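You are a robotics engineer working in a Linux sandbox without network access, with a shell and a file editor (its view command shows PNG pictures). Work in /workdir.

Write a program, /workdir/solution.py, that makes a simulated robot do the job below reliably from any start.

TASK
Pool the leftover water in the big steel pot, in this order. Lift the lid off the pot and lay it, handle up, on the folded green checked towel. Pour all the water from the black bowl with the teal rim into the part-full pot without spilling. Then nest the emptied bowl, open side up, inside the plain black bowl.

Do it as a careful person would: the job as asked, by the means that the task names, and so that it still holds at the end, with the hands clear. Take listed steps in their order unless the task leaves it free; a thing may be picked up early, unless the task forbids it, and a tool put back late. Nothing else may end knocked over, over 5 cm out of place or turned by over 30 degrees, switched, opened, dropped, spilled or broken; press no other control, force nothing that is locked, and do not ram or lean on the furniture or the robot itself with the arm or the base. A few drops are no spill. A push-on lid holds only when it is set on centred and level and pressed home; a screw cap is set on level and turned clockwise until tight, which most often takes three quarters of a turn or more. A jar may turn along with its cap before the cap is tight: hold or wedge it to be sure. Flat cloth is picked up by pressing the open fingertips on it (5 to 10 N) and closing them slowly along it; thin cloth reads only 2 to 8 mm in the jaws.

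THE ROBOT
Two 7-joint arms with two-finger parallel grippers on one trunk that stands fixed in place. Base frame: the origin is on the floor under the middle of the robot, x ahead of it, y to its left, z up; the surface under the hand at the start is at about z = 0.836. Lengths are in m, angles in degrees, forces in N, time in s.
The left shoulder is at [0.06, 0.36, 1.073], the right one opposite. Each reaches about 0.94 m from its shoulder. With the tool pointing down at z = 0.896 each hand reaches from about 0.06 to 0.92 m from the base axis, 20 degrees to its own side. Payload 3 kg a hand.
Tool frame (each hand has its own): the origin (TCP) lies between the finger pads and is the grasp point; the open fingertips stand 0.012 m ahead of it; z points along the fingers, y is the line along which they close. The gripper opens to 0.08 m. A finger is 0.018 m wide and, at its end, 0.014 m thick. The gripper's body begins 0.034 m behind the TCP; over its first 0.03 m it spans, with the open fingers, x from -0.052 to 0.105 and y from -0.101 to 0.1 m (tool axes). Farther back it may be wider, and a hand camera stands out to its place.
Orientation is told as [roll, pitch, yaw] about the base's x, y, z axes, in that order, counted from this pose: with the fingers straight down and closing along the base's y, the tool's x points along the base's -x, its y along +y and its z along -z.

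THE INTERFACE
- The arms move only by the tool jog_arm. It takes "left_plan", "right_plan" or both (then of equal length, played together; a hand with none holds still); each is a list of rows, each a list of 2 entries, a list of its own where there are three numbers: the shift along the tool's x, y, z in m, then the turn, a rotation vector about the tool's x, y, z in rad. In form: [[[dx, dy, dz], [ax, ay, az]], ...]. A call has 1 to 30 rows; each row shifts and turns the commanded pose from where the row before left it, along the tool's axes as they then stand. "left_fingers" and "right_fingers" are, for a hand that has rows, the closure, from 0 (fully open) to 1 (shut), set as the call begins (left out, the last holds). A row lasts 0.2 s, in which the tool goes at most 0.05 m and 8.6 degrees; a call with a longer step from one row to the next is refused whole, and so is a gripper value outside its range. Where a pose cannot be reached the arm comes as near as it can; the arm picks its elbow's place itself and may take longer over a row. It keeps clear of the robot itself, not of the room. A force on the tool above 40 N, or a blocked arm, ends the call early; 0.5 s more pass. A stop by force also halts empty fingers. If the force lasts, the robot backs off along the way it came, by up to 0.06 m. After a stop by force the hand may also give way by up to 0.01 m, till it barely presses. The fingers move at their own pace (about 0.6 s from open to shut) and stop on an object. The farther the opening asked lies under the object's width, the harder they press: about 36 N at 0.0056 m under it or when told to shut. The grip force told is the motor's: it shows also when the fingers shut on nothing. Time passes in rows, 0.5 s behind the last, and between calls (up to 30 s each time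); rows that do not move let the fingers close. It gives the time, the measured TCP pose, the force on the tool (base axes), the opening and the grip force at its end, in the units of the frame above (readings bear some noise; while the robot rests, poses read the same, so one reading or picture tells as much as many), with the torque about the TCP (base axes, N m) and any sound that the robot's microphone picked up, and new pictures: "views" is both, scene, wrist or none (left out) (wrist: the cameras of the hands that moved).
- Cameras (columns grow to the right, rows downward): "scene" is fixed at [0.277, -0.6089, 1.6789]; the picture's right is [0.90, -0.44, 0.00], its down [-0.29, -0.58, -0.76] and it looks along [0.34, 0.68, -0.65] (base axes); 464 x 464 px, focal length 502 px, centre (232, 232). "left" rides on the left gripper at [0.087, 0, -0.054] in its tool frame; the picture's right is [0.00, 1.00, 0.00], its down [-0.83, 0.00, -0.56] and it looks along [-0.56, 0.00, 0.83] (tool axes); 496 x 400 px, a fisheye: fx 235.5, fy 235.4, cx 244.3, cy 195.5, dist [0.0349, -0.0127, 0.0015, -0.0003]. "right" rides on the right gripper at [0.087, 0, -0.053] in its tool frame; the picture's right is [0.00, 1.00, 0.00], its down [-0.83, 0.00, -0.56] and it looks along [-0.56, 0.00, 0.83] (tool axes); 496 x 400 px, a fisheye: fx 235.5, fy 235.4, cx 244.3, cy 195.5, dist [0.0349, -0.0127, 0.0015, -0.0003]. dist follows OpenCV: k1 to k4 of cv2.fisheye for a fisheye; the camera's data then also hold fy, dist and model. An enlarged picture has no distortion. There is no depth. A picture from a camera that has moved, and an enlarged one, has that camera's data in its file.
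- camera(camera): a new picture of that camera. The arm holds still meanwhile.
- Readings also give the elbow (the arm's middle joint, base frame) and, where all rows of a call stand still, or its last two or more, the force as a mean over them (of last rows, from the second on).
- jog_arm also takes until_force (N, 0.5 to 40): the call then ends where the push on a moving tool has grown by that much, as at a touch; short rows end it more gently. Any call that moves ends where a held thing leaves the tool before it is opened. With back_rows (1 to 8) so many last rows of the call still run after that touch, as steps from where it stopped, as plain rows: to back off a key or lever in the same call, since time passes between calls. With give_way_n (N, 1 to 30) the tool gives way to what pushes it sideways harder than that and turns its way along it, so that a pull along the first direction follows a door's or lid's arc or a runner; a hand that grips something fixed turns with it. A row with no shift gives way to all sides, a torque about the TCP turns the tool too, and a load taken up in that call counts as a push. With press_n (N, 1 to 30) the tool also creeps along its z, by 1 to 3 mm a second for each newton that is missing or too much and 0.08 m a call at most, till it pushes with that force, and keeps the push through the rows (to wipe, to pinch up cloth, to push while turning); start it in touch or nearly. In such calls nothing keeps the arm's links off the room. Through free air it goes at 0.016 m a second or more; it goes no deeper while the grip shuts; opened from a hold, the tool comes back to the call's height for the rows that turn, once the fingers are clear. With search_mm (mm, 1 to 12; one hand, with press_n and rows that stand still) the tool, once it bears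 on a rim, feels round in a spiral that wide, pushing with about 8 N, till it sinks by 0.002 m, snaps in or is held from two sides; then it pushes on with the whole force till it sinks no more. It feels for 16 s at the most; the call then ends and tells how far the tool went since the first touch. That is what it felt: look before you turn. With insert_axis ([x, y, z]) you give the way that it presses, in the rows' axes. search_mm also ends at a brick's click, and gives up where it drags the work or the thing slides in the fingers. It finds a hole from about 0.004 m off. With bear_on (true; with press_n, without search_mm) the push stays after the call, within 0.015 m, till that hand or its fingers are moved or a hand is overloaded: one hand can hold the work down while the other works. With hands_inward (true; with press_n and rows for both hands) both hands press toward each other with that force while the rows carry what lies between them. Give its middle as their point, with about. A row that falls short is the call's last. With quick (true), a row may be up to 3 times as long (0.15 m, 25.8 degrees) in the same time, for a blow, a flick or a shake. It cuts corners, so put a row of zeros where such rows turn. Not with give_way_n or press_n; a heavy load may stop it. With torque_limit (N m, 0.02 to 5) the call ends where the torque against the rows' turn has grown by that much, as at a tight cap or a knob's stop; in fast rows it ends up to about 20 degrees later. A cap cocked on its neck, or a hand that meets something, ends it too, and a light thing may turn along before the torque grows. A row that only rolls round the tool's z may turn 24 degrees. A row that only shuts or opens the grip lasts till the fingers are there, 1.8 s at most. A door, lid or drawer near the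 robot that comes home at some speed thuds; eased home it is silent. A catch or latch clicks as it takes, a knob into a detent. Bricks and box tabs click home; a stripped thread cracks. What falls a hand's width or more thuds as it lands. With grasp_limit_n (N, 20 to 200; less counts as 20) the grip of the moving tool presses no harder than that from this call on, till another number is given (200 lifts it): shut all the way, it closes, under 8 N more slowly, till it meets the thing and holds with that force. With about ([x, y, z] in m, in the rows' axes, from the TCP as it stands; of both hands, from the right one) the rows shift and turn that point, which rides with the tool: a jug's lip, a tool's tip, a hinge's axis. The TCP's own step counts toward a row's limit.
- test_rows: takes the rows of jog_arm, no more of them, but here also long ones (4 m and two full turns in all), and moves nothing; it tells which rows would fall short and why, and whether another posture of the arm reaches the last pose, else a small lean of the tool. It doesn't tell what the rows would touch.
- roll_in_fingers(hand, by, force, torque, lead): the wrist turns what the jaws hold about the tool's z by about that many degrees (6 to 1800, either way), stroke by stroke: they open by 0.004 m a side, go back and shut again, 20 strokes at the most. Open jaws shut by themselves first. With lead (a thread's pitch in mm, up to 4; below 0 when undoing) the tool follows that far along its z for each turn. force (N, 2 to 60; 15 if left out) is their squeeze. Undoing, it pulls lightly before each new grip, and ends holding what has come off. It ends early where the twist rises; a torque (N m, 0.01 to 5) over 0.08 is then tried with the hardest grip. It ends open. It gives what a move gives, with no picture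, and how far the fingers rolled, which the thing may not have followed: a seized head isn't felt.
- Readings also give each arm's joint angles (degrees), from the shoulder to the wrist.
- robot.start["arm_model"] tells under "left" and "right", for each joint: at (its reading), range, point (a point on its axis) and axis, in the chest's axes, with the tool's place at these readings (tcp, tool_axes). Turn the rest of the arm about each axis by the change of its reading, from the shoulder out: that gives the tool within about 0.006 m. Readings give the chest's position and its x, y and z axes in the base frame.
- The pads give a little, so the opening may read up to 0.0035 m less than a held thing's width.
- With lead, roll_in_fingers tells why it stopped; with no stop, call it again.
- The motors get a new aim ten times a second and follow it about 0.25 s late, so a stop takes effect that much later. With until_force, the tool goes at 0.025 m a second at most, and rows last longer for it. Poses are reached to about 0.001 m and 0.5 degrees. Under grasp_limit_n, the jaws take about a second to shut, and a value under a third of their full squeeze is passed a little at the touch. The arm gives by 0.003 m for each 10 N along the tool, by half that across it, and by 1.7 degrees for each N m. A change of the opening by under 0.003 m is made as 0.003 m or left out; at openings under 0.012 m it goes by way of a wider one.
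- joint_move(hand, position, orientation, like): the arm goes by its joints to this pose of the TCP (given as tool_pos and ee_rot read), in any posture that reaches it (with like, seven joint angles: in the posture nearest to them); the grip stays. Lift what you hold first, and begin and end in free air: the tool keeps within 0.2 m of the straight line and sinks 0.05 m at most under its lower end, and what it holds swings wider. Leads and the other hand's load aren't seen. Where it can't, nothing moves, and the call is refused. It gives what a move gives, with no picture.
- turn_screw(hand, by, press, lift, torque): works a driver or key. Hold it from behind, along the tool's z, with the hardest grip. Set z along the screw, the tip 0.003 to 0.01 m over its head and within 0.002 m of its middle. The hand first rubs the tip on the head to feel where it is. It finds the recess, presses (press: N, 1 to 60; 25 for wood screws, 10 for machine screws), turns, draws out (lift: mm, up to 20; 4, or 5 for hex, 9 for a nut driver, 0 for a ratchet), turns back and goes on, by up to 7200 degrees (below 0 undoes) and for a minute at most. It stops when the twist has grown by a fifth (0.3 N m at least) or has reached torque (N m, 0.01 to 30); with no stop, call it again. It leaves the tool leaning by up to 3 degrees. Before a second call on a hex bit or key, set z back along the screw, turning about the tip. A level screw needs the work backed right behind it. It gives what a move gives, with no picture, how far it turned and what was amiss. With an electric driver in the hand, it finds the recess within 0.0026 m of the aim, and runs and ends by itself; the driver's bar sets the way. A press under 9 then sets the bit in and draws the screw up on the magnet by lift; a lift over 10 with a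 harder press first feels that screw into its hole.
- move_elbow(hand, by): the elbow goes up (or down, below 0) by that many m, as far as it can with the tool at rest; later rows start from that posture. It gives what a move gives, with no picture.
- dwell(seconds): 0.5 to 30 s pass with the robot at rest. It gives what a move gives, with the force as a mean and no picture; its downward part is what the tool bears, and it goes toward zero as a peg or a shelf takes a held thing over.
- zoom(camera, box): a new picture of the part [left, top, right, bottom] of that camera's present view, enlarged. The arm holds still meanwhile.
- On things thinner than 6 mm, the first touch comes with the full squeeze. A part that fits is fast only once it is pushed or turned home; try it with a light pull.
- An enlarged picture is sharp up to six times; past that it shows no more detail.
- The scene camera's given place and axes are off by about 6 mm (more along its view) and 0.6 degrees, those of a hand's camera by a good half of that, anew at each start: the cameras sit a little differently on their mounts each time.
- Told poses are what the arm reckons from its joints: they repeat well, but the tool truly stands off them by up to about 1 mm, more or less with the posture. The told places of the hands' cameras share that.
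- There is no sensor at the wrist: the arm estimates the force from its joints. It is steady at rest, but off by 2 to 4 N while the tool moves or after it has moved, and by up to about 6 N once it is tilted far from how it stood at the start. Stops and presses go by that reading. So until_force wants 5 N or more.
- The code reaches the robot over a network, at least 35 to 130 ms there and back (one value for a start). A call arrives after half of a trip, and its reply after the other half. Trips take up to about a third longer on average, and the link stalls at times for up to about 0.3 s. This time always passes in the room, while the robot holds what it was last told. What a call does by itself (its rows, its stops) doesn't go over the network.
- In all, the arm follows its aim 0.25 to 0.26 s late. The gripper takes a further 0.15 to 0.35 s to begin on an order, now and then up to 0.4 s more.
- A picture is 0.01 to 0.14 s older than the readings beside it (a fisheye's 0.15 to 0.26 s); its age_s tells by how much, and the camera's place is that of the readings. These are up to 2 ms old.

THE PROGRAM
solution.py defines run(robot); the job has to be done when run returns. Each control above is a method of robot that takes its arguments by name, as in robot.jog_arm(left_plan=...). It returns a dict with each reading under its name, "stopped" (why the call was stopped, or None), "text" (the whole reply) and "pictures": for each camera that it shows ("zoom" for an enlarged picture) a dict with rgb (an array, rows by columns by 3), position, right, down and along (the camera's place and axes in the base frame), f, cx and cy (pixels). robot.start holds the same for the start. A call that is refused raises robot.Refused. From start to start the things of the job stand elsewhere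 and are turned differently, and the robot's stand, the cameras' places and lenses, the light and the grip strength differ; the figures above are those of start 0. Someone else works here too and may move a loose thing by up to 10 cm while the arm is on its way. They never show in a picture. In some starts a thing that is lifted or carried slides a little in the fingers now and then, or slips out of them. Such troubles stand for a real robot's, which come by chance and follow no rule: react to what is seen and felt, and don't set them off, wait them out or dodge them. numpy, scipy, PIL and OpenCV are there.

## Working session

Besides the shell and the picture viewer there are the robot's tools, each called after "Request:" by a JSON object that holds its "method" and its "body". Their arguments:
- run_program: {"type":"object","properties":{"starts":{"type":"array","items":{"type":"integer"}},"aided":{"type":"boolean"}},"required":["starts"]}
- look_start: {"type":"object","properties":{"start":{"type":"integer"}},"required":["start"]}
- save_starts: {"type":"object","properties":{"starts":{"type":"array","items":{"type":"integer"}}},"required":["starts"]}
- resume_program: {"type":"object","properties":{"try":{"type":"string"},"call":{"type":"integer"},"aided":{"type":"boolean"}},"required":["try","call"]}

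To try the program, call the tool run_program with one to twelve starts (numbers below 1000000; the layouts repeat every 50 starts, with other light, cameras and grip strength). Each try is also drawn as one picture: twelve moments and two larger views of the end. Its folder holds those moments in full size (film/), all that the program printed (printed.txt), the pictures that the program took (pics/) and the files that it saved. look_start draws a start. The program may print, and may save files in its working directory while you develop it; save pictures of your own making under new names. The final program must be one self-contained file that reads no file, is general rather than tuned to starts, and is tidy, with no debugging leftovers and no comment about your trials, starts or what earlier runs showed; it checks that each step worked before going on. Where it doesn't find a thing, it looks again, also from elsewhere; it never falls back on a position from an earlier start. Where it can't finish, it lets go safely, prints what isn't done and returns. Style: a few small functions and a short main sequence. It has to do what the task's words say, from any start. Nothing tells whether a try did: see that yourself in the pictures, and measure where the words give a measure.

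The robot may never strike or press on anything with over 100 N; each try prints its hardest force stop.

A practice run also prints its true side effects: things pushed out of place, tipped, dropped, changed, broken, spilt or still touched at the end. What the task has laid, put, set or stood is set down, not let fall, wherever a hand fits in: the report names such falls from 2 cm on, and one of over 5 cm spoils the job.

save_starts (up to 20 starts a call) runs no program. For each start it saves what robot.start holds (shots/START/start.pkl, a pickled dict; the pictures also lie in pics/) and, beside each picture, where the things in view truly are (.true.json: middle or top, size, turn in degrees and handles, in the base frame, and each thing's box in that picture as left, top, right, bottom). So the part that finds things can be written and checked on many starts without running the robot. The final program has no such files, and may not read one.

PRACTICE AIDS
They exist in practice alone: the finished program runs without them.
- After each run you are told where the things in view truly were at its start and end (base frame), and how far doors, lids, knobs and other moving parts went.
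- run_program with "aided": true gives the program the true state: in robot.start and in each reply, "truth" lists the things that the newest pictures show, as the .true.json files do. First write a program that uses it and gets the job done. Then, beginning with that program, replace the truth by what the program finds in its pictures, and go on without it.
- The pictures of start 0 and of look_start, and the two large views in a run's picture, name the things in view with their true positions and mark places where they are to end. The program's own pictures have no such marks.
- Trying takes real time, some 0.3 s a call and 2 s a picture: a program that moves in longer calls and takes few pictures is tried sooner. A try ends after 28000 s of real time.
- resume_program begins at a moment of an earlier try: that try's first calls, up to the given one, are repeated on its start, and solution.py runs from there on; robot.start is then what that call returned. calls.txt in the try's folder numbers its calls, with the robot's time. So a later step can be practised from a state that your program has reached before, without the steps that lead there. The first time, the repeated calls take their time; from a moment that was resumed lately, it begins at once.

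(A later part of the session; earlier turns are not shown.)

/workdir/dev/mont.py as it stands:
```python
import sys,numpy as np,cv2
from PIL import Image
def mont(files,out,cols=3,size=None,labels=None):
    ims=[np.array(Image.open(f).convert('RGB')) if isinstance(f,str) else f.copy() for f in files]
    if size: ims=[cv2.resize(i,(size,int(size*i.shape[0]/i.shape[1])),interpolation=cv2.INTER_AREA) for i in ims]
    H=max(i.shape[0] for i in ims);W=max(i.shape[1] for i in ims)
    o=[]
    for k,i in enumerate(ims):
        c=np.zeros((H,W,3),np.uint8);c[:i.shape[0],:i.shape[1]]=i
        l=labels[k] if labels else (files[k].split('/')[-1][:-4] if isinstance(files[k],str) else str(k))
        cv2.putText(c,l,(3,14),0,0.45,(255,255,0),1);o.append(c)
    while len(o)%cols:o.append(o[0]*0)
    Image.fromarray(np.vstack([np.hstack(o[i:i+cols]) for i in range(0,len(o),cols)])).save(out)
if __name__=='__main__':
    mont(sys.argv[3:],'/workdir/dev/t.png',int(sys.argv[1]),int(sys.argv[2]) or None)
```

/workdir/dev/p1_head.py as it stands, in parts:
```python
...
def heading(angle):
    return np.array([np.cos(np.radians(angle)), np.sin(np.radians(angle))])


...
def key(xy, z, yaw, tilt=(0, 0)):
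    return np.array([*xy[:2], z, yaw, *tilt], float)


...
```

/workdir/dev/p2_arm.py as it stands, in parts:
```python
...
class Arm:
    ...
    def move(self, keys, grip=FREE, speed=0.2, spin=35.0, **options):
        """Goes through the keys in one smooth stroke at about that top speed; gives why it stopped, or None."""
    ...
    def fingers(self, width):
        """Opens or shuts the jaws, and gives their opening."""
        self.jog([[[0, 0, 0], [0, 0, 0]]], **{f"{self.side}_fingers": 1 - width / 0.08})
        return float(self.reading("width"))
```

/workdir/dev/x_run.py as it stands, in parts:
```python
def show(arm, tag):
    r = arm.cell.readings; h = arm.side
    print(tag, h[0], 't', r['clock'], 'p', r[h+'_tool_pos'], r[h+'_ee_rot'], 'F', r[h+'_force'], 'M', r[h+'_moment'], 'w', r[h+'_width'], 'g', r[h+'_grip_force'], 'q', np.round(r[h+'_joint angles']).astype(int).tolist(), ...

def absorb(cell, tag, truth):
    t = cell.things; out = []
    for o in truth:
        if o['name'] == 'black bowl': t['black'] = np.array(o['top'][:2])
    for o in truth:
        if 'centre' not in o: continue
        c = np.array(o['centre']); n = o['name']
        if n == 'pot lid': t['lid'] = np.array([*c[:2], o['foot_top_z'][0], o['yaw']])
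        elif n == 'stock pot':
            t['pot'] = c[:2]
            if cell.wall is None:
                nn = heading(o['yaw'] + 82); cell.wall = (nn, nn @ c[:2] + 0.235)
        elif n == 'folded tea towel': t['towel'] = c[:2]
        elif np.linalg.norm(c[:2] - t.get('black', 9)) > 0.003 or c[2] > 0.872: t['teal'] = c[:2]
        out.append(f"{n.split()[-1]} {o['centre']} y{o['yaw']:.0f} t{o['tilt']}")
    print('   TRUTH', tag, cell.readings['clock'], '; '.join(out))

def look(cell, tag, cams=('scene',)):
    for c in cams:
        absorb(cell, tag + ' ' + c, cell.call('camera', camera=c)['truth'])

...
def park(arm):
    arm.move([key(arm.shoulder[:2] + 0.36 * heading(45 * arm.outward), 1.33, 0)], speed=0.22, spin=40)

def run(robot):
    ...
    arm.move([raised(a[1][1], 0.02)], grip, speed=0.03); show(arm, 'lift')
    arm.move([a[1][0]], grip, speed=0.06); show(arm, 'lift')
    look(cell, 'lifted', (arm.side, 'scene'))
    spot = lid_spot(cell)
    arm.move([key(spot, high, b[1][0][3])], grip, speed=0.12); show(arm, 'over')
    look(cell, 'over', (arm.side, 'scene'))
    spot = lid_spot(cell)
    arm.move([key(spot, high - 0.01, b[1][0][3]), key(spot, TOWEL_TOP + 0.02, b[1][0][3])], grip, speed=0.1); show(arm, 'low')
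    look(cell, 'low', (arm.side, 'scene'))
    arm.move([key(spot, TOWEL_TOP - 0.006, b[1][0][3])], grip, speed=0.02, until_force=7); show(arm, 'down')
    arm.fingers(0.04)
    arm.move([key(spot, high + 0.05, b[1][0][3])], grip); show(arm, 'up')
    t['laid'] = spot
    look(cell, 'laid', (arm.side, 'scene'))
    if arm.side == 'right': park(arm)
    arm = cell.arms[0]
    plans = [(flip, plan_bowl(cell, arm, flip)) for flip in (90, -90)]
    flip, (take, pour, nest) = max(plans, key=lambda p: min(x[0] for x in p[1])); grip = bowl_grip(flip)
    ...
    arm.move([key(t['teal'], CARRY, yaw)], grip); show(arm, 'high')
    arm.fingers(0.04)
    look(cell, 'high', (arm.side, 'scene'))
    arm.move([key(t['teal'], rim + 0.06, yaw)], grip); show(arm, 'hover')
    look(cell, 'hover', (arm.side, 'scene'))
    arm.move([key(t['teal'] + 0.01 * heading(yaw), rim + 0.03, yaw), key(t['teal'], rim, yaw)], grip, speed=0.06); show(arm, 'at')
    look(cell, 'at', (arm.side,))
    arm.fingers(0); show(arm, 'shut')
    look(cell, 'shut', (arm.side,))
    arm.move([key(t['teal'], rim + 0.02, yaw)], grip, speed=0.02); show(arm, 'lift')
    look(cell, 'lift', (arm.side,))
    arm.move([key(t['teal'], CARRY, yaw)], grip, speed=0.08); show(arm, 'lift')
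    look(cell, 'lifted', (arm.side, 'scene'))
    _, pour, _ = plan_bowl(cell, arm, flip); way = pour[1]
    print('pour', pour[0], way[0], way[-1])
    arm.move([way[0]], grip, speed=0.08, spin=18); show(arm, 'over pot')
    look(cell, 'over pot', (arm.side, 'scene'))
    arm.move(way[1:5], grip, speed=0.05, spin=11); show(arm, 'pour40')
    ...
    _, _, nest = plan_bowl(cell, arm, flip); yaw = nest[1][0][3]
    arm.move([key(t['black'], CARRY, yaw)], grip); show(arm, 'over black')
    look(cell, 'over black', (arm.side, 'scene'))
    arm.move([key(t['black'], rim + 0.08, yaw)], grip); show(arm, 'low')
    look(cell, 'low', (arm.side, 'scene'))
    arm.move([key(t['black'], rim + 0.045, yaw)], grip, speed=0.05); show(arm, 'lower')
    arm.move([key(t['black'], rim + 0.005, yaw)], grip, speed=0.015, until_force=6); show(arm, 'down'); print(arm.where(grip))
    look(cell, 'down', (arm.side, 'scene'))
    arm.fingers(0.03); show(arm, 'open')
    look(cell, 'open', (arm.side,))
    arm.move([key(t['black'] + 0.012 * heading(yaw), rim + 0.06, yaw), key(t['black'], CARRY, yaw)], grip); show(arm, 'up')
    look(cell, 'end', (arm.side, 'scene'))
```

```bash
cd /workdir; grep -v "scene [0-9]" runs/005_start0/printed.txt | sed -e 's/; bag.*//; s/; tub.*//; s/; pot [^;]*//; s/; towel [^;]*//' | cut -c1-210 | head -56; python3 dev/mont.py 6 310 runs/005_start0/pics/0*[0-9]_{left,scene}.png
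```

```text
   TRUTH start 0.0 lid [0.612, -0.068, 1.026] y-130 t0; bowl [0.363, 0.285, 0.869] y5 t0
lid plan left (0, 0) 0.95 1.2906262639610333 1.252807289093661 [ 0.612 -0.068  1.077 50.     0.     0.   ] [  0.613   0.269   1.077 -15.      0.      0.   ]
park r t 6.3 p [0.3143, -0.615, 1.3298] [-0.1, 0.0, 0.0] F [0.7, 1.4, -1.3] M [-0.2, 0.07, 0.07] w 0.08 g 0.0 q [23, -46, -36, 108, -27, 110, -14]  []
hover l t 11.2 p [0.6117, -0.0677, 1.1326] [0.2, 0.2, 49.9] F [1.1, 0.0, 2.3] M [-0.07, 0.21, -0.03] w 0.08 g 0.0 q [21, 29, 23, 71, -11, 82, 93]  []
   TRUTH hover left 12.5 lid [0.612, -0.068, 1.026] y-130 t0; bowl [0.363, 0.285, 0.869] y5 t0
at l t 15.2 p [0.6127, -0.0685, 1.0353] [-0.2, -0.4, 49.9] F [2.4, -0.1, 2.5] M [-0.18, 0.26, 0.03] w 0.04 g 0.0 q [21, 30, 22, 83, -12, 68, 94]  []
shut l t 16.4 p [0.6126, -0.0685, 1.0354] [-0.2, -0.4, 49.9] F [2.4, 0.1, 2.8] M [-0.24, 0.29, 0.02] w 0.0062 g 36.3 q [21, 30, 22, 83, -12, 68, 94]  []
lift l t 18.0 p [0.6122, -0.068, 1.055] [-0.2, 0.1, 49.9] F [-0.2, -1.1, -1.0] M [-0.07, 0.06, -0.08] w 0.0062 g 36.1 q [21, 30, 22, 82, -11, 71, 94]  []
lift l t 19.9 p [0.6123, -0.0676, 1.1027] [0.3, 0.2, 50.2] F [0.5, 0.2, -2.7] M [-0.14, 0.06, -0.03] w 0.0062 g 36.0 q [22, 29, 22, 75, -10, 78, 94]  []
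   TRUTH lifted left 19.9 lid [0.612, -0.068, 1.093] y-130 t1; bowl [0.363, 0.285, 0.869] y5 t0
over l t 25.1 p [0.6127, 0.269, 1.1039] [0.0, -0.2, -14.7] F [2.3, -1.5, -0.6] M [0.07, 0.28, -0.17] w 0.0062 g 36.1 q [-6, 1, 15, 113, 0, 66, -5]  []
   TRUTH over left 25.1 lid [0.612, 0.268, 1.093] y165 t1; bowl [0.363, 0.285, 0.869] y5 t0; bowl [0.493, 0.526, 0.869] y-26 t0
low l t 29.0 p [0.6122, 0.2696, 0.8984] [0.0, 0.0, -15.2] F [0.3, 0.2, -1.8] M [-0.11, 0.02, -0.01] w 0.0062 g 35.7 q [-8, 17, 18, 125, -8, 39, 0]  []
   TRUTH low left 29.0 lid [0.612, 0.269, 0.887] y165 t1; bowl [0.363, 0.285, 0.869] y5 t0; bowl [0.493, 0.526, 0.869] y-26 t0
down l t 31.5 p [0.6131, 0.2688, 0.8812] [0.0, -0.1, -15.2] F [0.3, -1.5, -2.0] M [0.06, -0.01, 0.02] w 0.0062 g 36.2 q [-8, 19, 17, 125, -9, 37, 0] stopped in row 9 (left hand): the force on the tool changed b
up l t 35.5 p [0.613, 0.2684, 1.1522] [0.1, 0.1, -14.7] F [1.5, -2.3, -0.2] M [0.15, 0.11, -0.07] w 0.0403 g 0.0 q [-9, 0, 18, 107, 0, 74, -5]  []
   TRUTH laid left 35.5 lid [0.613, 0.269, 0.87] y165 t0; bowl [0.363, 0.285, 0.869] y5 t0; bowl [0.493, 0.526, 0.869] y-26 t0
bowl plan -90 1.1135459433372477 15.0 1.9010874093444659 2.0
high l t 39.6 p [0.4386, 0.305, 1.1263] [-20.1, -0.2, -75.1] F [-1.6, -1.0, 2.9] M [0.01, -0.39, -0.19] w 0.0403 g 0.0 q [-5, -19, 9, 128, 9, 90, -74]  []
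   TRUTH high left 40.4 lid [0.613, 0.269, 0.87] y165 t0; bowl [0.363, 0.285, 0.869] y5 t0; bowl [0.493, 0.526, 0.869] y-26 t0
hover l t 42.5 p [0.4378, 0.3057, 0.9498] [-20.1, 0.3, -75.0] F [1.4, -0.3, 0.6] M [-0.01, 0.16, 0.0] w 0.0403 g 0.0 q [-4, -7, 10, 144, 9, 63, -75]  []
   TRUTH hover left 42.5 lid [0.613, 0.269, 0.87] y165 t0; bowl [0.363, 0.285, 0.869] y5 t0; bowl [0.493, 0.526, 0.869] y-26 t0
at l t 44.9 p [0.4384, 0.305, 0.8902] [-19.7, -0.1, -75.0] F [1.7, -0.5, 2.5] M [-0.04, 0.1, -0.09] w 0.0403 g 0.1 q [-4, 0, 10, 146, 9, 52, -76]  []
   TRUTH at left 44.9 lid [0.613, 0.269, 0.87] y165 t0; bowl [0.363, 0.285, 0.869] y5 t0; bowl [0.493, 0.526, 0.869] y-26 t0
shut l t 46.3 p [0.4379, 0.3045, 0.8909] [-20.4, 0.1, -74.8] F [-0.7, -2.4, 3.3] M [0.09, 0.44, -0.11] w 0.0028 g 35.9 q [-4, 0, 10, 146, 9, 53, -76]  []
   TRUTH shut left 46.3 lid [0.613, 0.269, 0.87] y165 t0; bowl [0.364, 0.286, 0.869] y4 t0; bowl [0.493, 0.526, 0.869] y-26 t0
lift l t 48.5 p [0.4391, 0.3061, 0.9099] [-19.3, -0.2, -75.5] F [0.2, -0.2, -3.8] M [0.0, -0.49, -0.24] w 0.0028 g 36.1 q [-4, -3, 10, 146, 9, 55, -76]  []
   TRUTH lift left 48.5 lid [0.613, 0.269, 0.87] y165 t0; bowl [0.366, 0.288, 0.885] y3 t2; bowl [0.493, 0.526, 0.869] y-26 t0
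lift l t 53.4 p [0.4416, 0.3084, 1.1251] [-20.0, 0.0, -75.1] F [0.8, -1.8, -3.6] M [0.27, -0.34, -0.38] w 0.0028 g 36.1 q [-7, -19, 10, 128, 9, 90, -75]  []
   TRUTH lifted left 53.4 lid [0.613, 0.269, 0.87] y165 t0; bowl [0.368, 0.29, 1.101] y4 t1; bowl [0.493, 0.526, 0.869] y-26 t0
pour 1.9010874093444659 [ 6.63500000e-01  2.12006166e-02  1.13700000e+00  9.00000000e+01
 -0.00000000e+00 -0.00000000e+00] [ 6.14793601e-01 -6.31613418e-02  1.17373904e+00  9.00000000e+01
 -5.00000000e+01 -8.66025404e+01]
over pot l t 61.4 p [0.6646, 0.0997, 1.1259] [-19.8, 0.2, 0.4] F [-0.1, 0.0, -4.7] M [0.12, -0.02, -0.06] w 0.0028 g 35.9 q [3, 14, 18, 95, 16, 65, 14]  []
   TRUTH over pot left 61.4 lid [0.613, 0.269, 0.87] y165 t0; bowl [0.663, 0.024, 1.102] y79 t1
pour40 l t 67.7 p [0.6495, 0.0745, 1.1955] [15.5, -18.6, -6.2] F [2.2, -1.5, 1.4] M [-0.05, 0.54, -0.05] w 0.0028 g 35.5 q [17, 11, 16, 91, -27, 71, 36]  []
   TRUTH pour left 67.7 lid [0.613, 0.269, 0.87] y165 t0; bowl [0.663, 0.024, 1.135] y84 t40
pour100 l t 74.2 p [0.5806, -0.0445, 1.24] [81.9, -29.5, -35.8] F [-0.1, -3.8, 1.2] M [-0.65, 0.56, 0.04] w 0.0028 g 36.0 q [46, 26, 15, 80, -84, 108, 49]  []
   TRUTH poured left 76.8 lid [0.613, 0.269, 0.87] y165 t0; bowl [0.63, -0.033, 1.179] y179 t101
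level l t 81.9 p [0.6634, 0.0985, 1.1256] [-20.0, 0.2, -0.1] F [2.8, -2.0, -0.7] M [0.2, 0.26, -0.17] w 0.0028 g 36.2 q [4, 14, 17, 95, 16, 65, 14]  []
over black l t 86.9 p [0.5121, 0.6006, 1.1258] [-20.0, -0.4, -14.7] F [2.3, -1.7, -1.4] M [0.27, 0.16, -0.18] w 0.0028 g 36.0 q [-24, 1, -10, 108, 14, 86, -51]  []
   TRUTH over black left 86.9 lid [0.613, 0.269, 0.87] y165 t0; bowl [0.492, 0.527, 1.103] y64 t1; bowl [0.493, 0.526, 0.869] y-26 t0
low l t 88.8 p [0.5127, 0.6009, 0.9705] [-19.9, 0.2, -15.2] F [2.9, -0.3, 0.9] M [0.24, 0.17, -0.14] w 0.0028 g 35.8 q [-23, 9, -10, 120, 16, 66, -56]  []
   TRUTH low left 88.8 lid [0.613, 0.269, 0.87] y165 t0; bowl [0.492, 0.528, 0.947] y64 t1; bowl [0.493, 0.526, 0.869] y-26 t0
lower l t 90.7 p [0.5129, 0.6008, 0.9349] [-19.9, 0.2, -15.2] F [-0.1, -0.9, -0.4] M [0.17, -0.11, -0.09] w 0.0028 g 35.9 q [-27, 12, -5, 122, 16, 62, -57]  []
down l t 94.1 p [0.5135, 0.6013, 0.9103] [-20.1, -0.1, -14.8] F [-0.6, -1.1, 1.0] M [0.13, -0.15, -0.01] w 0.0028 g 35.9 q [-27, 15, -5, 123, 18, 59, -58] stopped in row 14 (left hand): the force on the tool ch
[ 0.4936891   0.52639483  0.92143523 75.19991273 -0.10000005  0.0999999 ]
   TRUTH down left 94.1 lid [0.613, 0.269, 0.87] y165 t0; bowl [0.493, 0.528, 0.887] y64 t1; bowl [0.493, 0.524, 0.871] y-26 t5
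open l t 95.4 p [0.5127, 0.6006, 0.9109] [-20.1, -0.1, -14.8] F [-0.3, -0.7, 1.4] M [0.04, -0.23, -0.02] w 0.0298 g 0.1 q [-27, 15, -5, 123, 18, 59, -58]  []
   TRUTH open left 95.4 lid [0.613, 0.269, 0.87] y165 t0; bowl [0.494, 0.536, 0.887] y64 t4; bowl [0.494, 0.532, 0.874] y-26 t9
up l t 97.9 p [0.5128, 0.6026, 1.1246] [-20.0, -0.1, -14.8] F [0.9, -0.4, 0.2] M [-0.14, -0.06, -0.24] w 0.0298 g 0.1 q [-27, 1, -6, 108, 13, 87, -51]  []
   TRUTH end left 97.9 lid [0.613, 0.269, 0.87] y165 t0; bowl [0.494, 0.526, 0.877] y63 t0; bowl [0.494, 0.526, 0.869] y-27 t0
```

View /workdir/dev/t.png

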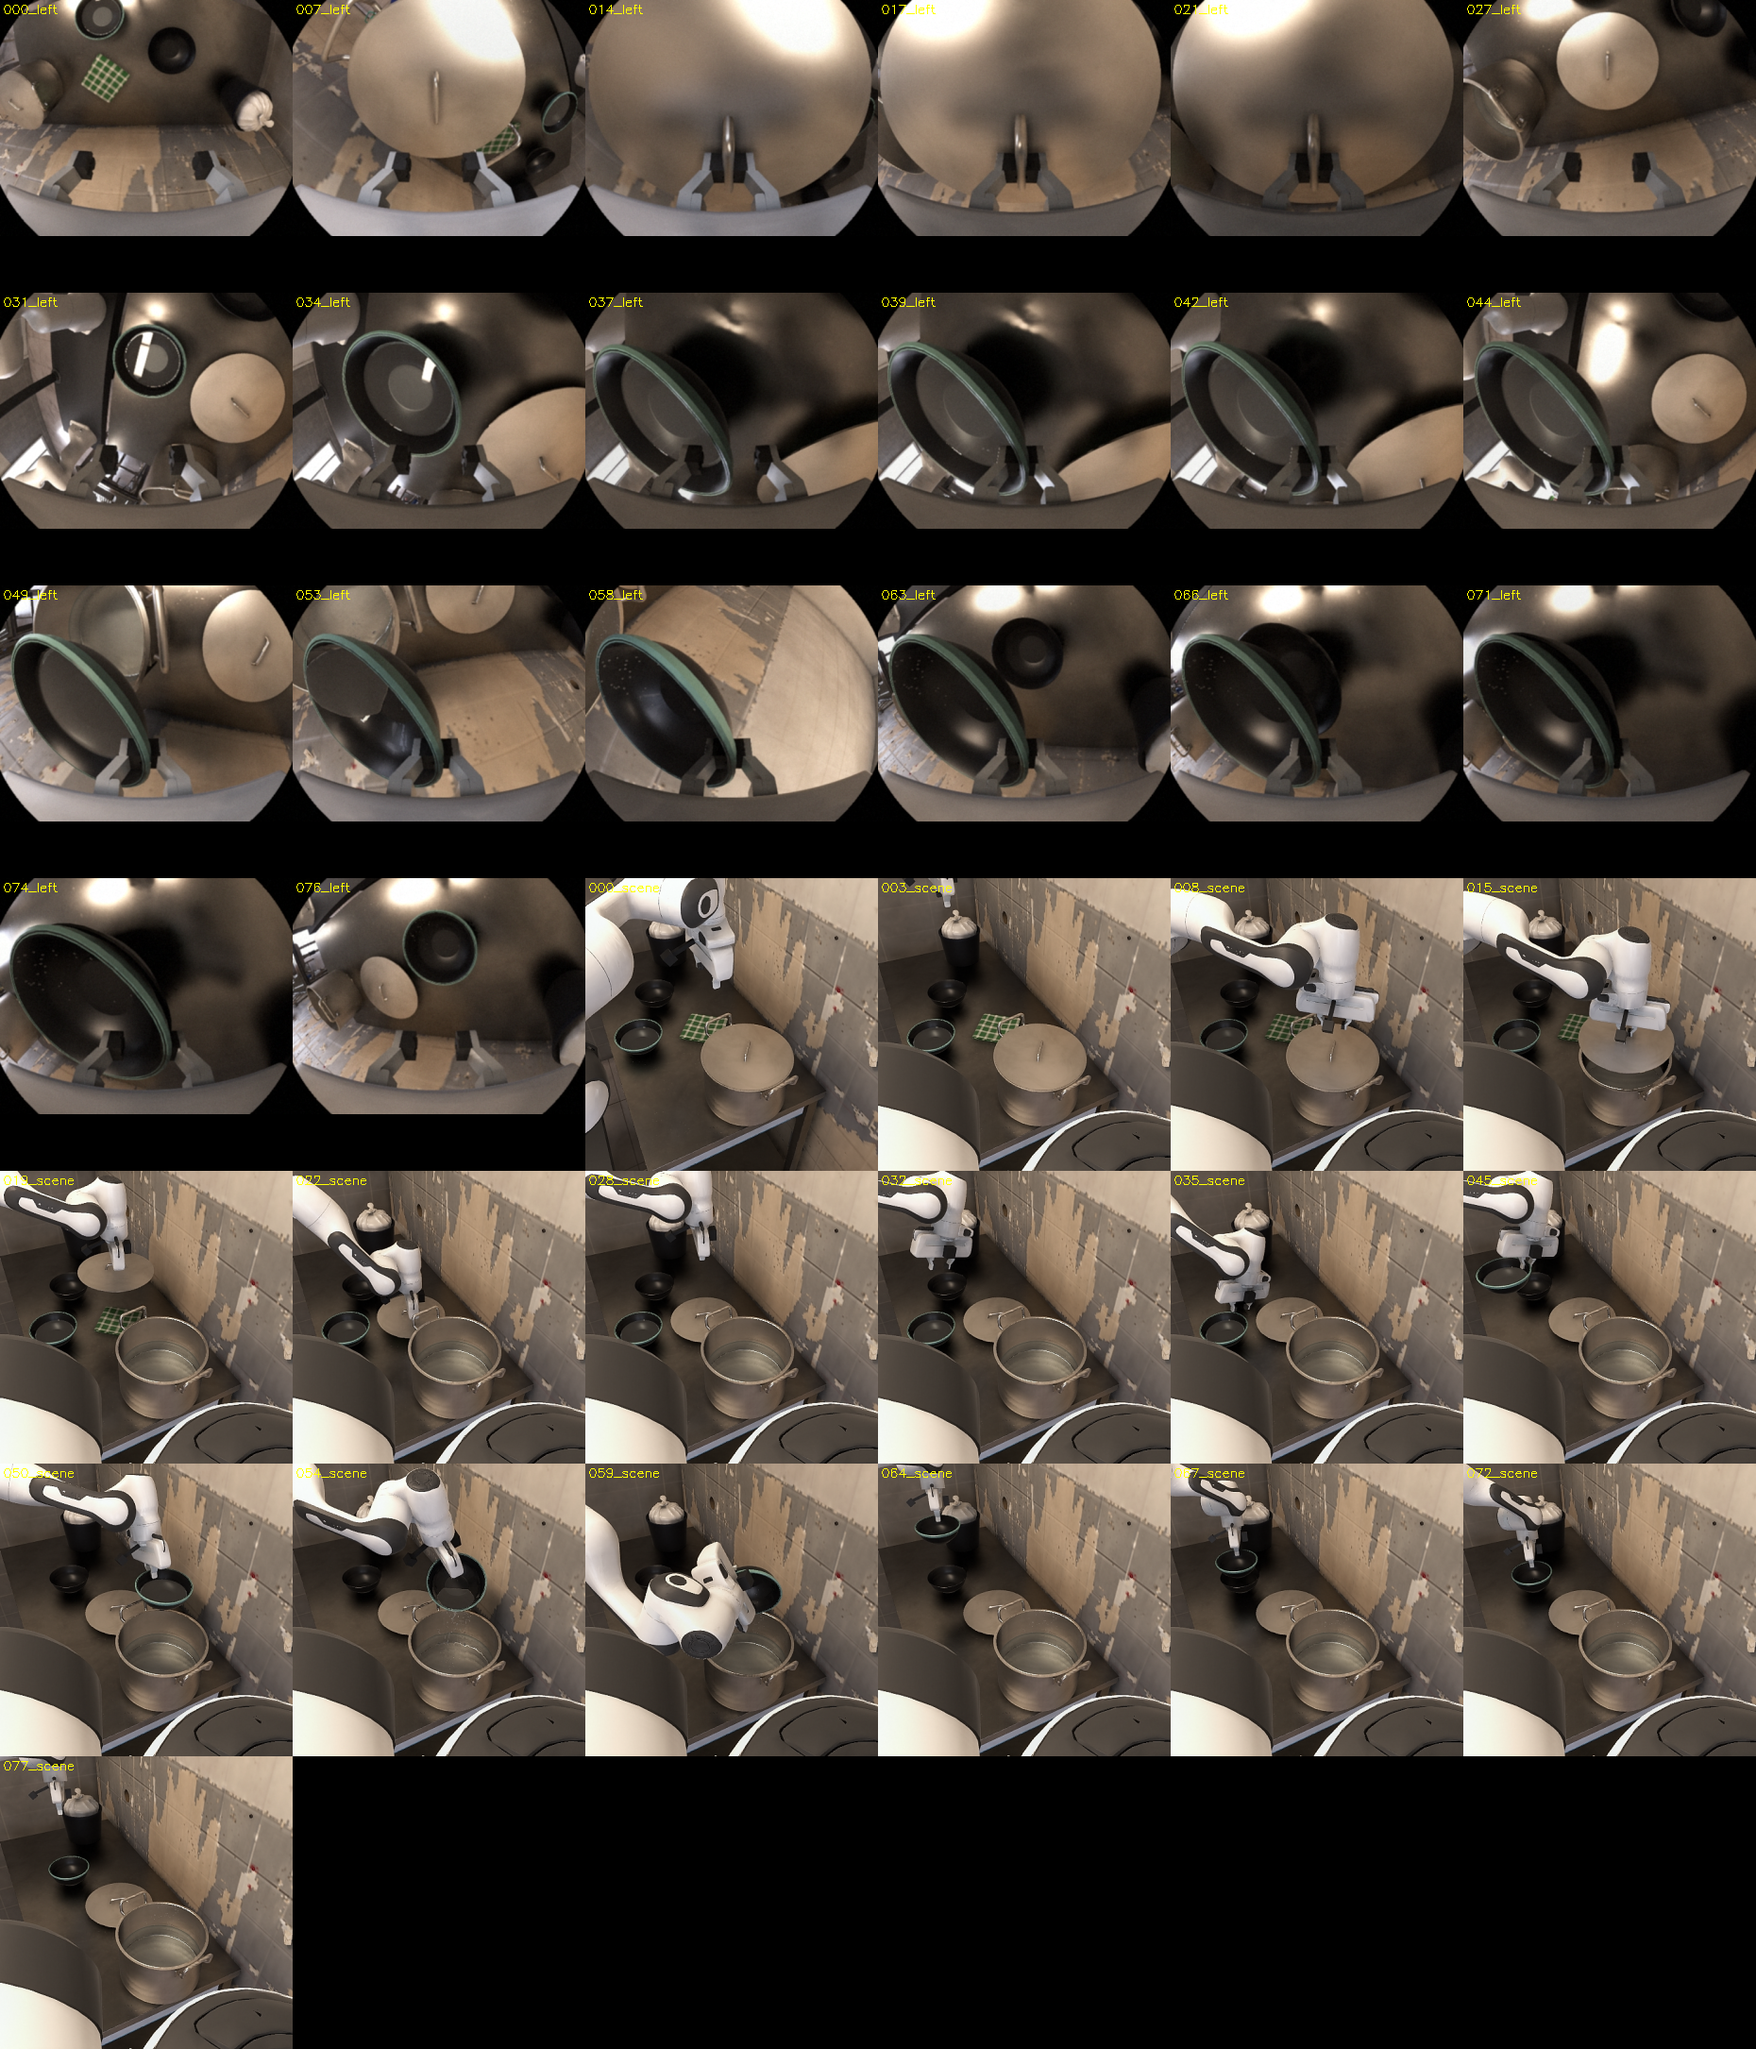

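```bash
cd /workdir; python3 - <<'E'
s=open('dev/x_run.py').read()
s='''
def print(*a):
    with open('log.txt', 'a') as f: f.write(' '.join(str(x) for x in a) + '\\n')
'''+s
s=s.replace("arm.fingers(0.03); show(arm, 'open')","arm.fingers(0.012); show(arm, 'open')")
s=s.replace("0.36 * heading(45 * arm.outward), 1.33, 0)","0.36 * heading(30 * arm.outward), 1.2, 0)")
s=s.replace("key(t['black'] + 0.012 * heading(yaw), rim + 0.06, yaw)","key(t['black'] + 0.012 * heading(yaw), rim + 0.055, yaw)")
s=s.replace("    look(cell, 'low', (arm.side, 'scene'))\n    arm.move([key(spot, TOWEL","    look(cell, 'low', ('scene',))\n    arm.move([key(spot, TOWEL")
s=s.replace("    look(cell, 'shut', (arm.side,))\n","")
s=s.replace("        out.append(f","        if n in ('rag bag', 'black tub'): continue\n        out.append(f").replace("        elif np.linalg.norm(c[:2] - t.get","        elif n != 'plastic bowl': pass\n        elif np.linalg.norm(c[:2] - t.get")
open('dev/x_run.py','w').write(s)
E
cat dev/p1_head.py dev/p2_arm.py dev/x_aided.py dev/x_run.py > solution.py
```

```text
(no output)
```

Request:
{"method": "run_program", "body": {"starts": [1,2,3,4,5,6,7,8,9,10,11,25], "aided": true}}

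```text
start 1: the program ran to its end; ended at 99 s after 64 calls; force stops 0; side effects: spilled 281 ml or g; something was spilt; picture: runs/006_start1/film.png
truly, at the start (base frame, m): pot lid middle [0.562, -0.168, 1.026], turned -130.0 degrees; folded tea towel middle [0.63, 0.141, 0.844], turned 169.0 degrees; plastic bowl middle [0.282, 0.092, 0.869], turned 94.0 degrees; stock pot middle [0.562, -0.168, 0.942], turned -82.0 degrees; black bowl top [0.314, 0.329, 0.84], turned 166.0 degrees
truly, at the end (base frame, m): pot lid middle [0.631, 0.141, 0.87], turned 165.0 degrees; plastic bowl middle [0.307, 0.02, 0.869], turned -61.0 degrees; stock pot middle [0.562, -0.168, 0.942], turned -82.0 degrees; black bowl top [0.303, 0.327, 0.84], turned 168.0 degrees; plastic bowl middle [0.303, 0.327, 0.869], turned 168.0 degrees

start 2: the program ran to its end; ended at 100 s after 64 calls; force stops 0; side effects: spilled 246 ml or g; something was spilt; picture: runs/006_start2/film.png
truly, at the start (base frame, m): pot lid middle [0.562, -0.118, 1.026], turned -130.0 degrees; folded tea towel middle [0.708, 0.282, 0.844], turned -10.0 degrees; plastic bowl middle [0.351, 0.182, 0.869], turned 79.0 degrees; stock pot middle [0.562, -0.118, 0.942], turned -82.0 degrees; black bowl top [0.471, 0.512, 0.84], turned 19.0 degrees
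truly, at the end (base frame, m): pot lid middle [0.653, 0.283, 0.87], turned 165.0 degrees; plastic bowl middle [0.423, 0.143, 0.869], turned 136.0 degrees; stock pot middle [0.562, -0.118, 0.942], turned -82.0 degrees; black bowl top [0.466, 0.503, 0.84], turned 18.0 degrees; plastic bowl middle [0.466, 0.503, 0.869], turned 18.0 degrees; rag bag middle [0.62, 0.82, 0.962], turned -70.0 degrees; black tub middle [0.62, 0.82, 0.915], turned -90.0 degrees

start 3: the program ran to its end; ended at 94 s after 63 calls; force stops 0; side effects: none; picture: runs/006_start3/film.png
truly, at the start (base frame, m): pot lid middle [0.562, -0.068, 1.026], turned -130.0 degrees; folded tea towel middle [0.61, 0.267, 0.844], turned -18.0 degrees; plastic bowl middle [0.29, 0.015, 0.869], turned -21.0 degrees; stock pot middle [0.562, -0.068, 0.942], turned -82.0 degrees; black bowl top [0.519, 0.499, 0.84], turned 16.0 degrees
truly, at the end (base frame, m): pot lid middle [0.61, 0.267, 0.87], turned -180.0 degrees; plastic bowl middle [0.515, 0.498, 0.88], turned 34.0 degrees; stock pot middle [0.562, -0.068, 0.942], turned -82.0 degrees; black bowl top [0.515, 0.498, 0.84], turned 16.0 degrees; plastic bowl middle [0.515, 0.498, 0.869], turned 16.0 degrees

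start 4: the program ran to its end; ended at 102 s after 64 calls; force stops 0; side effects: none; picture: runs/006_start4/film.png
truly, at the start (base frame, m): pot lid middle [0.562, -0.118, 1.026], turned -130.0 degrees; folded tea towel middle [0.617, 0.443, 0.844], turned 126.0 degrees; plastic bowl middle [0.43, 0.201, 0.869], turned -128.0 degrees; stock pot middle [0.562, -0.118, 0.942], turned -82.0 degrees; black bowl top [0.305, 0.46, 0.84], turned 42.0 degrees
truly, at the end (base frame, m): pot lid middle [0.616, 0.443, 0.87], turned 180.0 degrees; plastic bowl middle [0.302, 0.458, 0.881], turned -130.0 degrees; stock pot middle [0.562, -0.118, 0.942], turned -82.0 degrees; black bowl top [0.302, 0.458, 0.84], turned 42.0 degrees; plastic bowl middle [0.302, 0.458, 0.869], turned 42.0 degrees; rag bag middle [0.62, 0.82, 0.962], turned -70.0 degrees

start 5: the program ran to its end; ended at 107 s after 65 calls; force stops 0; side effects: none; picture: runs/006_start5/film.png
truly, at the start (base frame, m): pot lid middle [0.562, -0.218, 1.026], turned -130.0 degrees; folded tea towel middle [0.595, 0.162, 0.844], turned 48.0 degrees; plastic bowl middle [0.281, -0.097, 0.869], turned -95.0 degrees; stock pot middle [0.562, -0.218, 0.942], turned -82.0 degrees; black bowl top [0.297, 0.228, 0.84], turned -37.0 degrees
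truly, at the end (base frame, m): pot lid middle [0.594, 0.163, 0.87], turned -135.0 degrees; plastic bowl middle [0.296, 0.227, 0.882], turned 42.0 degrees; stock pot middle [0.562, -0.218, 0.942], turned -82.0 degrees; black bowl top [0.295, 0.23, 0.84], turned -38.0 degrees; plastic bowl middle [0.295, 0.23, 0.869], turned -38.0 degrees

start 6: the program ran to its end; ended at 93 s after 63 calls; force stops 0; side effects: none; picture: runs/006_start6/film.png
truly, at the start (base frame, m): pot lid middle [0.612, -0.068, 1.026], turned -130.0 degrees; folded tea towel middle [0.741, 0.286, 0.844], turned 40.0 degrees; plastic bowl middle [0.329, 0.062, 0.869], turned -79.0 degrees; stock pot middle [0.612, -0.068, 0.942], turned -82.0 degrees; black bowl top [0.346, 0.428, 0.84], turned 49.0 degrees; plastic bowl middle [0.346, 0.428, 0.869], turned 49.0 degrees
truly, at the end (base frame, m): pot lid middle [0.704, 0.286, 0.87], turned -180.0 degrees; plastic bowl middle [0.347, 0.425, 0.882], turned -72.0 degrees; stock pot middle [0.612, -0.068, 0.942], turned -82.0 degrees; black bowl top [0.347, 0.424, 0.84], turned 51.0 degrees; plastic bowl middle [0.347, 0.424, 0.869], turned 51.0 degrees

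start 7: the program ran to its end; ended at 107 s after 65 calls; force stops 0; side effects: none; picture: runs/006_start7/film.png
truly, at the start (base frame, m): pot lid middle [0.562, -0.068, 1.026], turned -130.0 degrees; folded tea towel middle [0.598, 0.41, 0.844], turned 173.0 degrees; plastic bowl middle [0.287, 0.017, 0.869], turned 116.0 degrees; stock pot middle [0.562, -0.068, 0.942], turned -82.0 degrees; black bowl top [0.29, 0.384, 0.84], turned 59.0 degrees; plastic bowl middle [0.29, 0.384, 0.869], turned 59.0 degrees
truly, at the end (base frame, m): pot lid middle [0.598, 0.41, 0.87], turned 180.0 degrees; folded tea towel middle [0.598, 0.41, 0.844], turned 173.0 degrees; plastic bowl middle [0.288, 0.383, 0.883], turned -153.0 degrees; stock pot middle [0.562, -0.068, 0.942], turned -82.0 degrees; black bowl top [0.286, 0.383, 0.84], turned 58.0 degrees; plastic bowl middle [0.286, 0.383, 0.869], turned 58.0 degrees

start 8: the program ran to its end; ended at 106 s after 65 calls; force stops 0; side effects: none; picture: runs/006_start8/film.png
truly, at the start (base frame, m): pot lid middle [0.562, -0.118, 1.026], turned -130.0 degrees; folded tea towel middle [0.671, 0.339, 0.844], turned -1.0 degrees; plastic bowl middle [0.305, 0.282, 0.869], turned -98.0 degrees; stock pot middle [0.562, -0.118, 0.942], turned -82.0 degrees; black bowl top [0.369, 0.538, 0.84], turned -8.0 degrees; plastic bowl middle [0.369, 0.538, 0.869], turned -8.0 degrees
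truly, at the end (base frame, m): pot lid middle [0.652, 0.338, 0.87], turned 180.0 degrees; plastic bowl middle [0.371, 0.536, 0.883], turned -20.0 degrees; stock pot middle [0.562, -0.118, 0.942], turned -82.0 degrees; black bowl top [0.369, 0.533, 0.84], turned -7.0 degrees; rag bag middle [0.62, 0.82, 0.962], turned -70.0 degrees; black tub middle [0.62, 0.82, 0.915], turned -90.0 degrees

start 9: the program ran to its end; ended at 99 s after 64 calls; force stops 0; side effects: none; picture: runs/006_start9/film.png
truly, at the start (base frame, m): pot lid middle [0.562, -0.068, 1.026], turned -130.0 degrees; folded tea towel middle [0.651, 0.365, 0.844], turned -74.0 degrees; plastic bowl middle [0.297, 0.146, 0.869], turned 87.0 degrees; stock pot middle [0.562, -0.068, 0.942], turned -82.0 degrees; black bowl top [0.357, 0.361, 0.84], turned -29.0 degrees
truly, at the end (base frame, m): pot lid middle [0.651, 0.366, 0.87], turned 165.0 degrees; plastic bowl middle [0.357, 0.361, 0.883], turned 116.0 degrees; stock pot middle [0.562, -0.068, 0.942], turned -82.0 degrees; black bowl top [0.354, 0.359, 0.84], turned -29.0 degrees; plastic bowl middle [0.354, 0.359, 0.869], turned -29.0 degrees

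start 10: the program ran to its end; ended at 110 s after 65 calls; force stops 0; side effects: none; picture: runs/006_start10/film.png
truly, at the start (base frame, m): pot lid middle [0.562, -0.068, 1.026], turned -130.0 degrees; folded tea towel middle [0.703, 0.346, 0.844], turned 31.0 degrees; plastic bowl middle [0.344, 0.255, 0.869], turned 7.0 degrees; stock pot middle [0.562, -0.068, 0.942], turned -82.0 degrees; black bowl top [0.404, 0.527, 0.84], turned -36.0 degrees
truly, at the end (base frame, m): pot lid middle [0.65, 0.347, 0.87], turned 165.0 degrees; folded tea towel middle [0.703, 0.346, 0.844], turned 31.0 degrees; plastic bowl middle [0.404, 0.529, 0.883], turned 21.0 degrees; stock pot middle [0.562, -0.068, 0.942], turned -82.0 degrees; black bowl top [0.401, 0.53, 0.84], turned -38.0 degrees; plastic bowl middle [0.401, 0.53, 0.869], turned -38.0 degrees; rag bag middle [0.62, 0.87, 0.962], turned -70.0 degrees; black tub middle [0.62, 0.87, 0.915], turned -90.0 degrees

start 11: the program ran to its end; ended at 115 s after 67 calls; force stops 0; side effects: none; picture: runs/006_start11/film.png
truly, at the start (base frame, m): pot lid middle [0.597, -0.269, 1.026], turned -175.0 degrees; folded tea towel middle [0.878, 0.016, 0.844], turned 64.0 degrees; plastic bowl middle [0.499, -0.015, 0.869], turned 136.0 degrees; stock pot middle [0.597, -0.269, 0.942], turned -127.0 degrees; black bowl top [0.725, 0.244, 0.84], turned -52.0 degrees
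truly, at the end (base frame, m): pot lid middle [0.873, 0.019, 0.87], turned -119.0 degrees; plastic bowl middle [0.721, 0.245, 0.881], turned -166.0 degrees; stock pot middle [0.597, -0.269, 0.942], turned -127.0 degrees; black bowl top [0.721, 0.241, 0.84], turned -54.0 degrees; plastic bowl middle [0.721, 0.241, 0.869], turned -54.0 degrees

start 25: the program ran to its end; ended at 114 s after 68 calls; force stops 0; side effects: none; picture: runs/006_start25/film.png
truly, at the start (base frame, m): pot lid middle [0.562, -0.318, 1.026], turned -130.0 degrees; folded tea towel middle [0.699, 0.171, 0.844], turned -79.0 degrees; plastic bowl middle [0.32, -0.12, 0.869], turned -90.0 degrees; stock pot middle [0.562, -0.318, 0.942], turned -82.0 degrees; black bowl top [0.293, 0.154, 0.84], turned 7.0 degrees
truly, at the end (base frame, m): pot lid middle [0.654, 0.172, 0.87], turned 30.0 degrees; folded tea towel middle [0.699, 0.171, 0.844], turned -79.0 degrees; plastic bowl middle [0.292, 0.158, 0.877], turned 7.0 degrees; stock pot middle [0.562, -0.318, 0.942], turned -82.0 degrees; black bowl top [0.292, 0.158, 0.84], turned 7.0 degrees; plastic bowl middle [0.292, 0.158, 0.869], turned 7.0 degrees
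```

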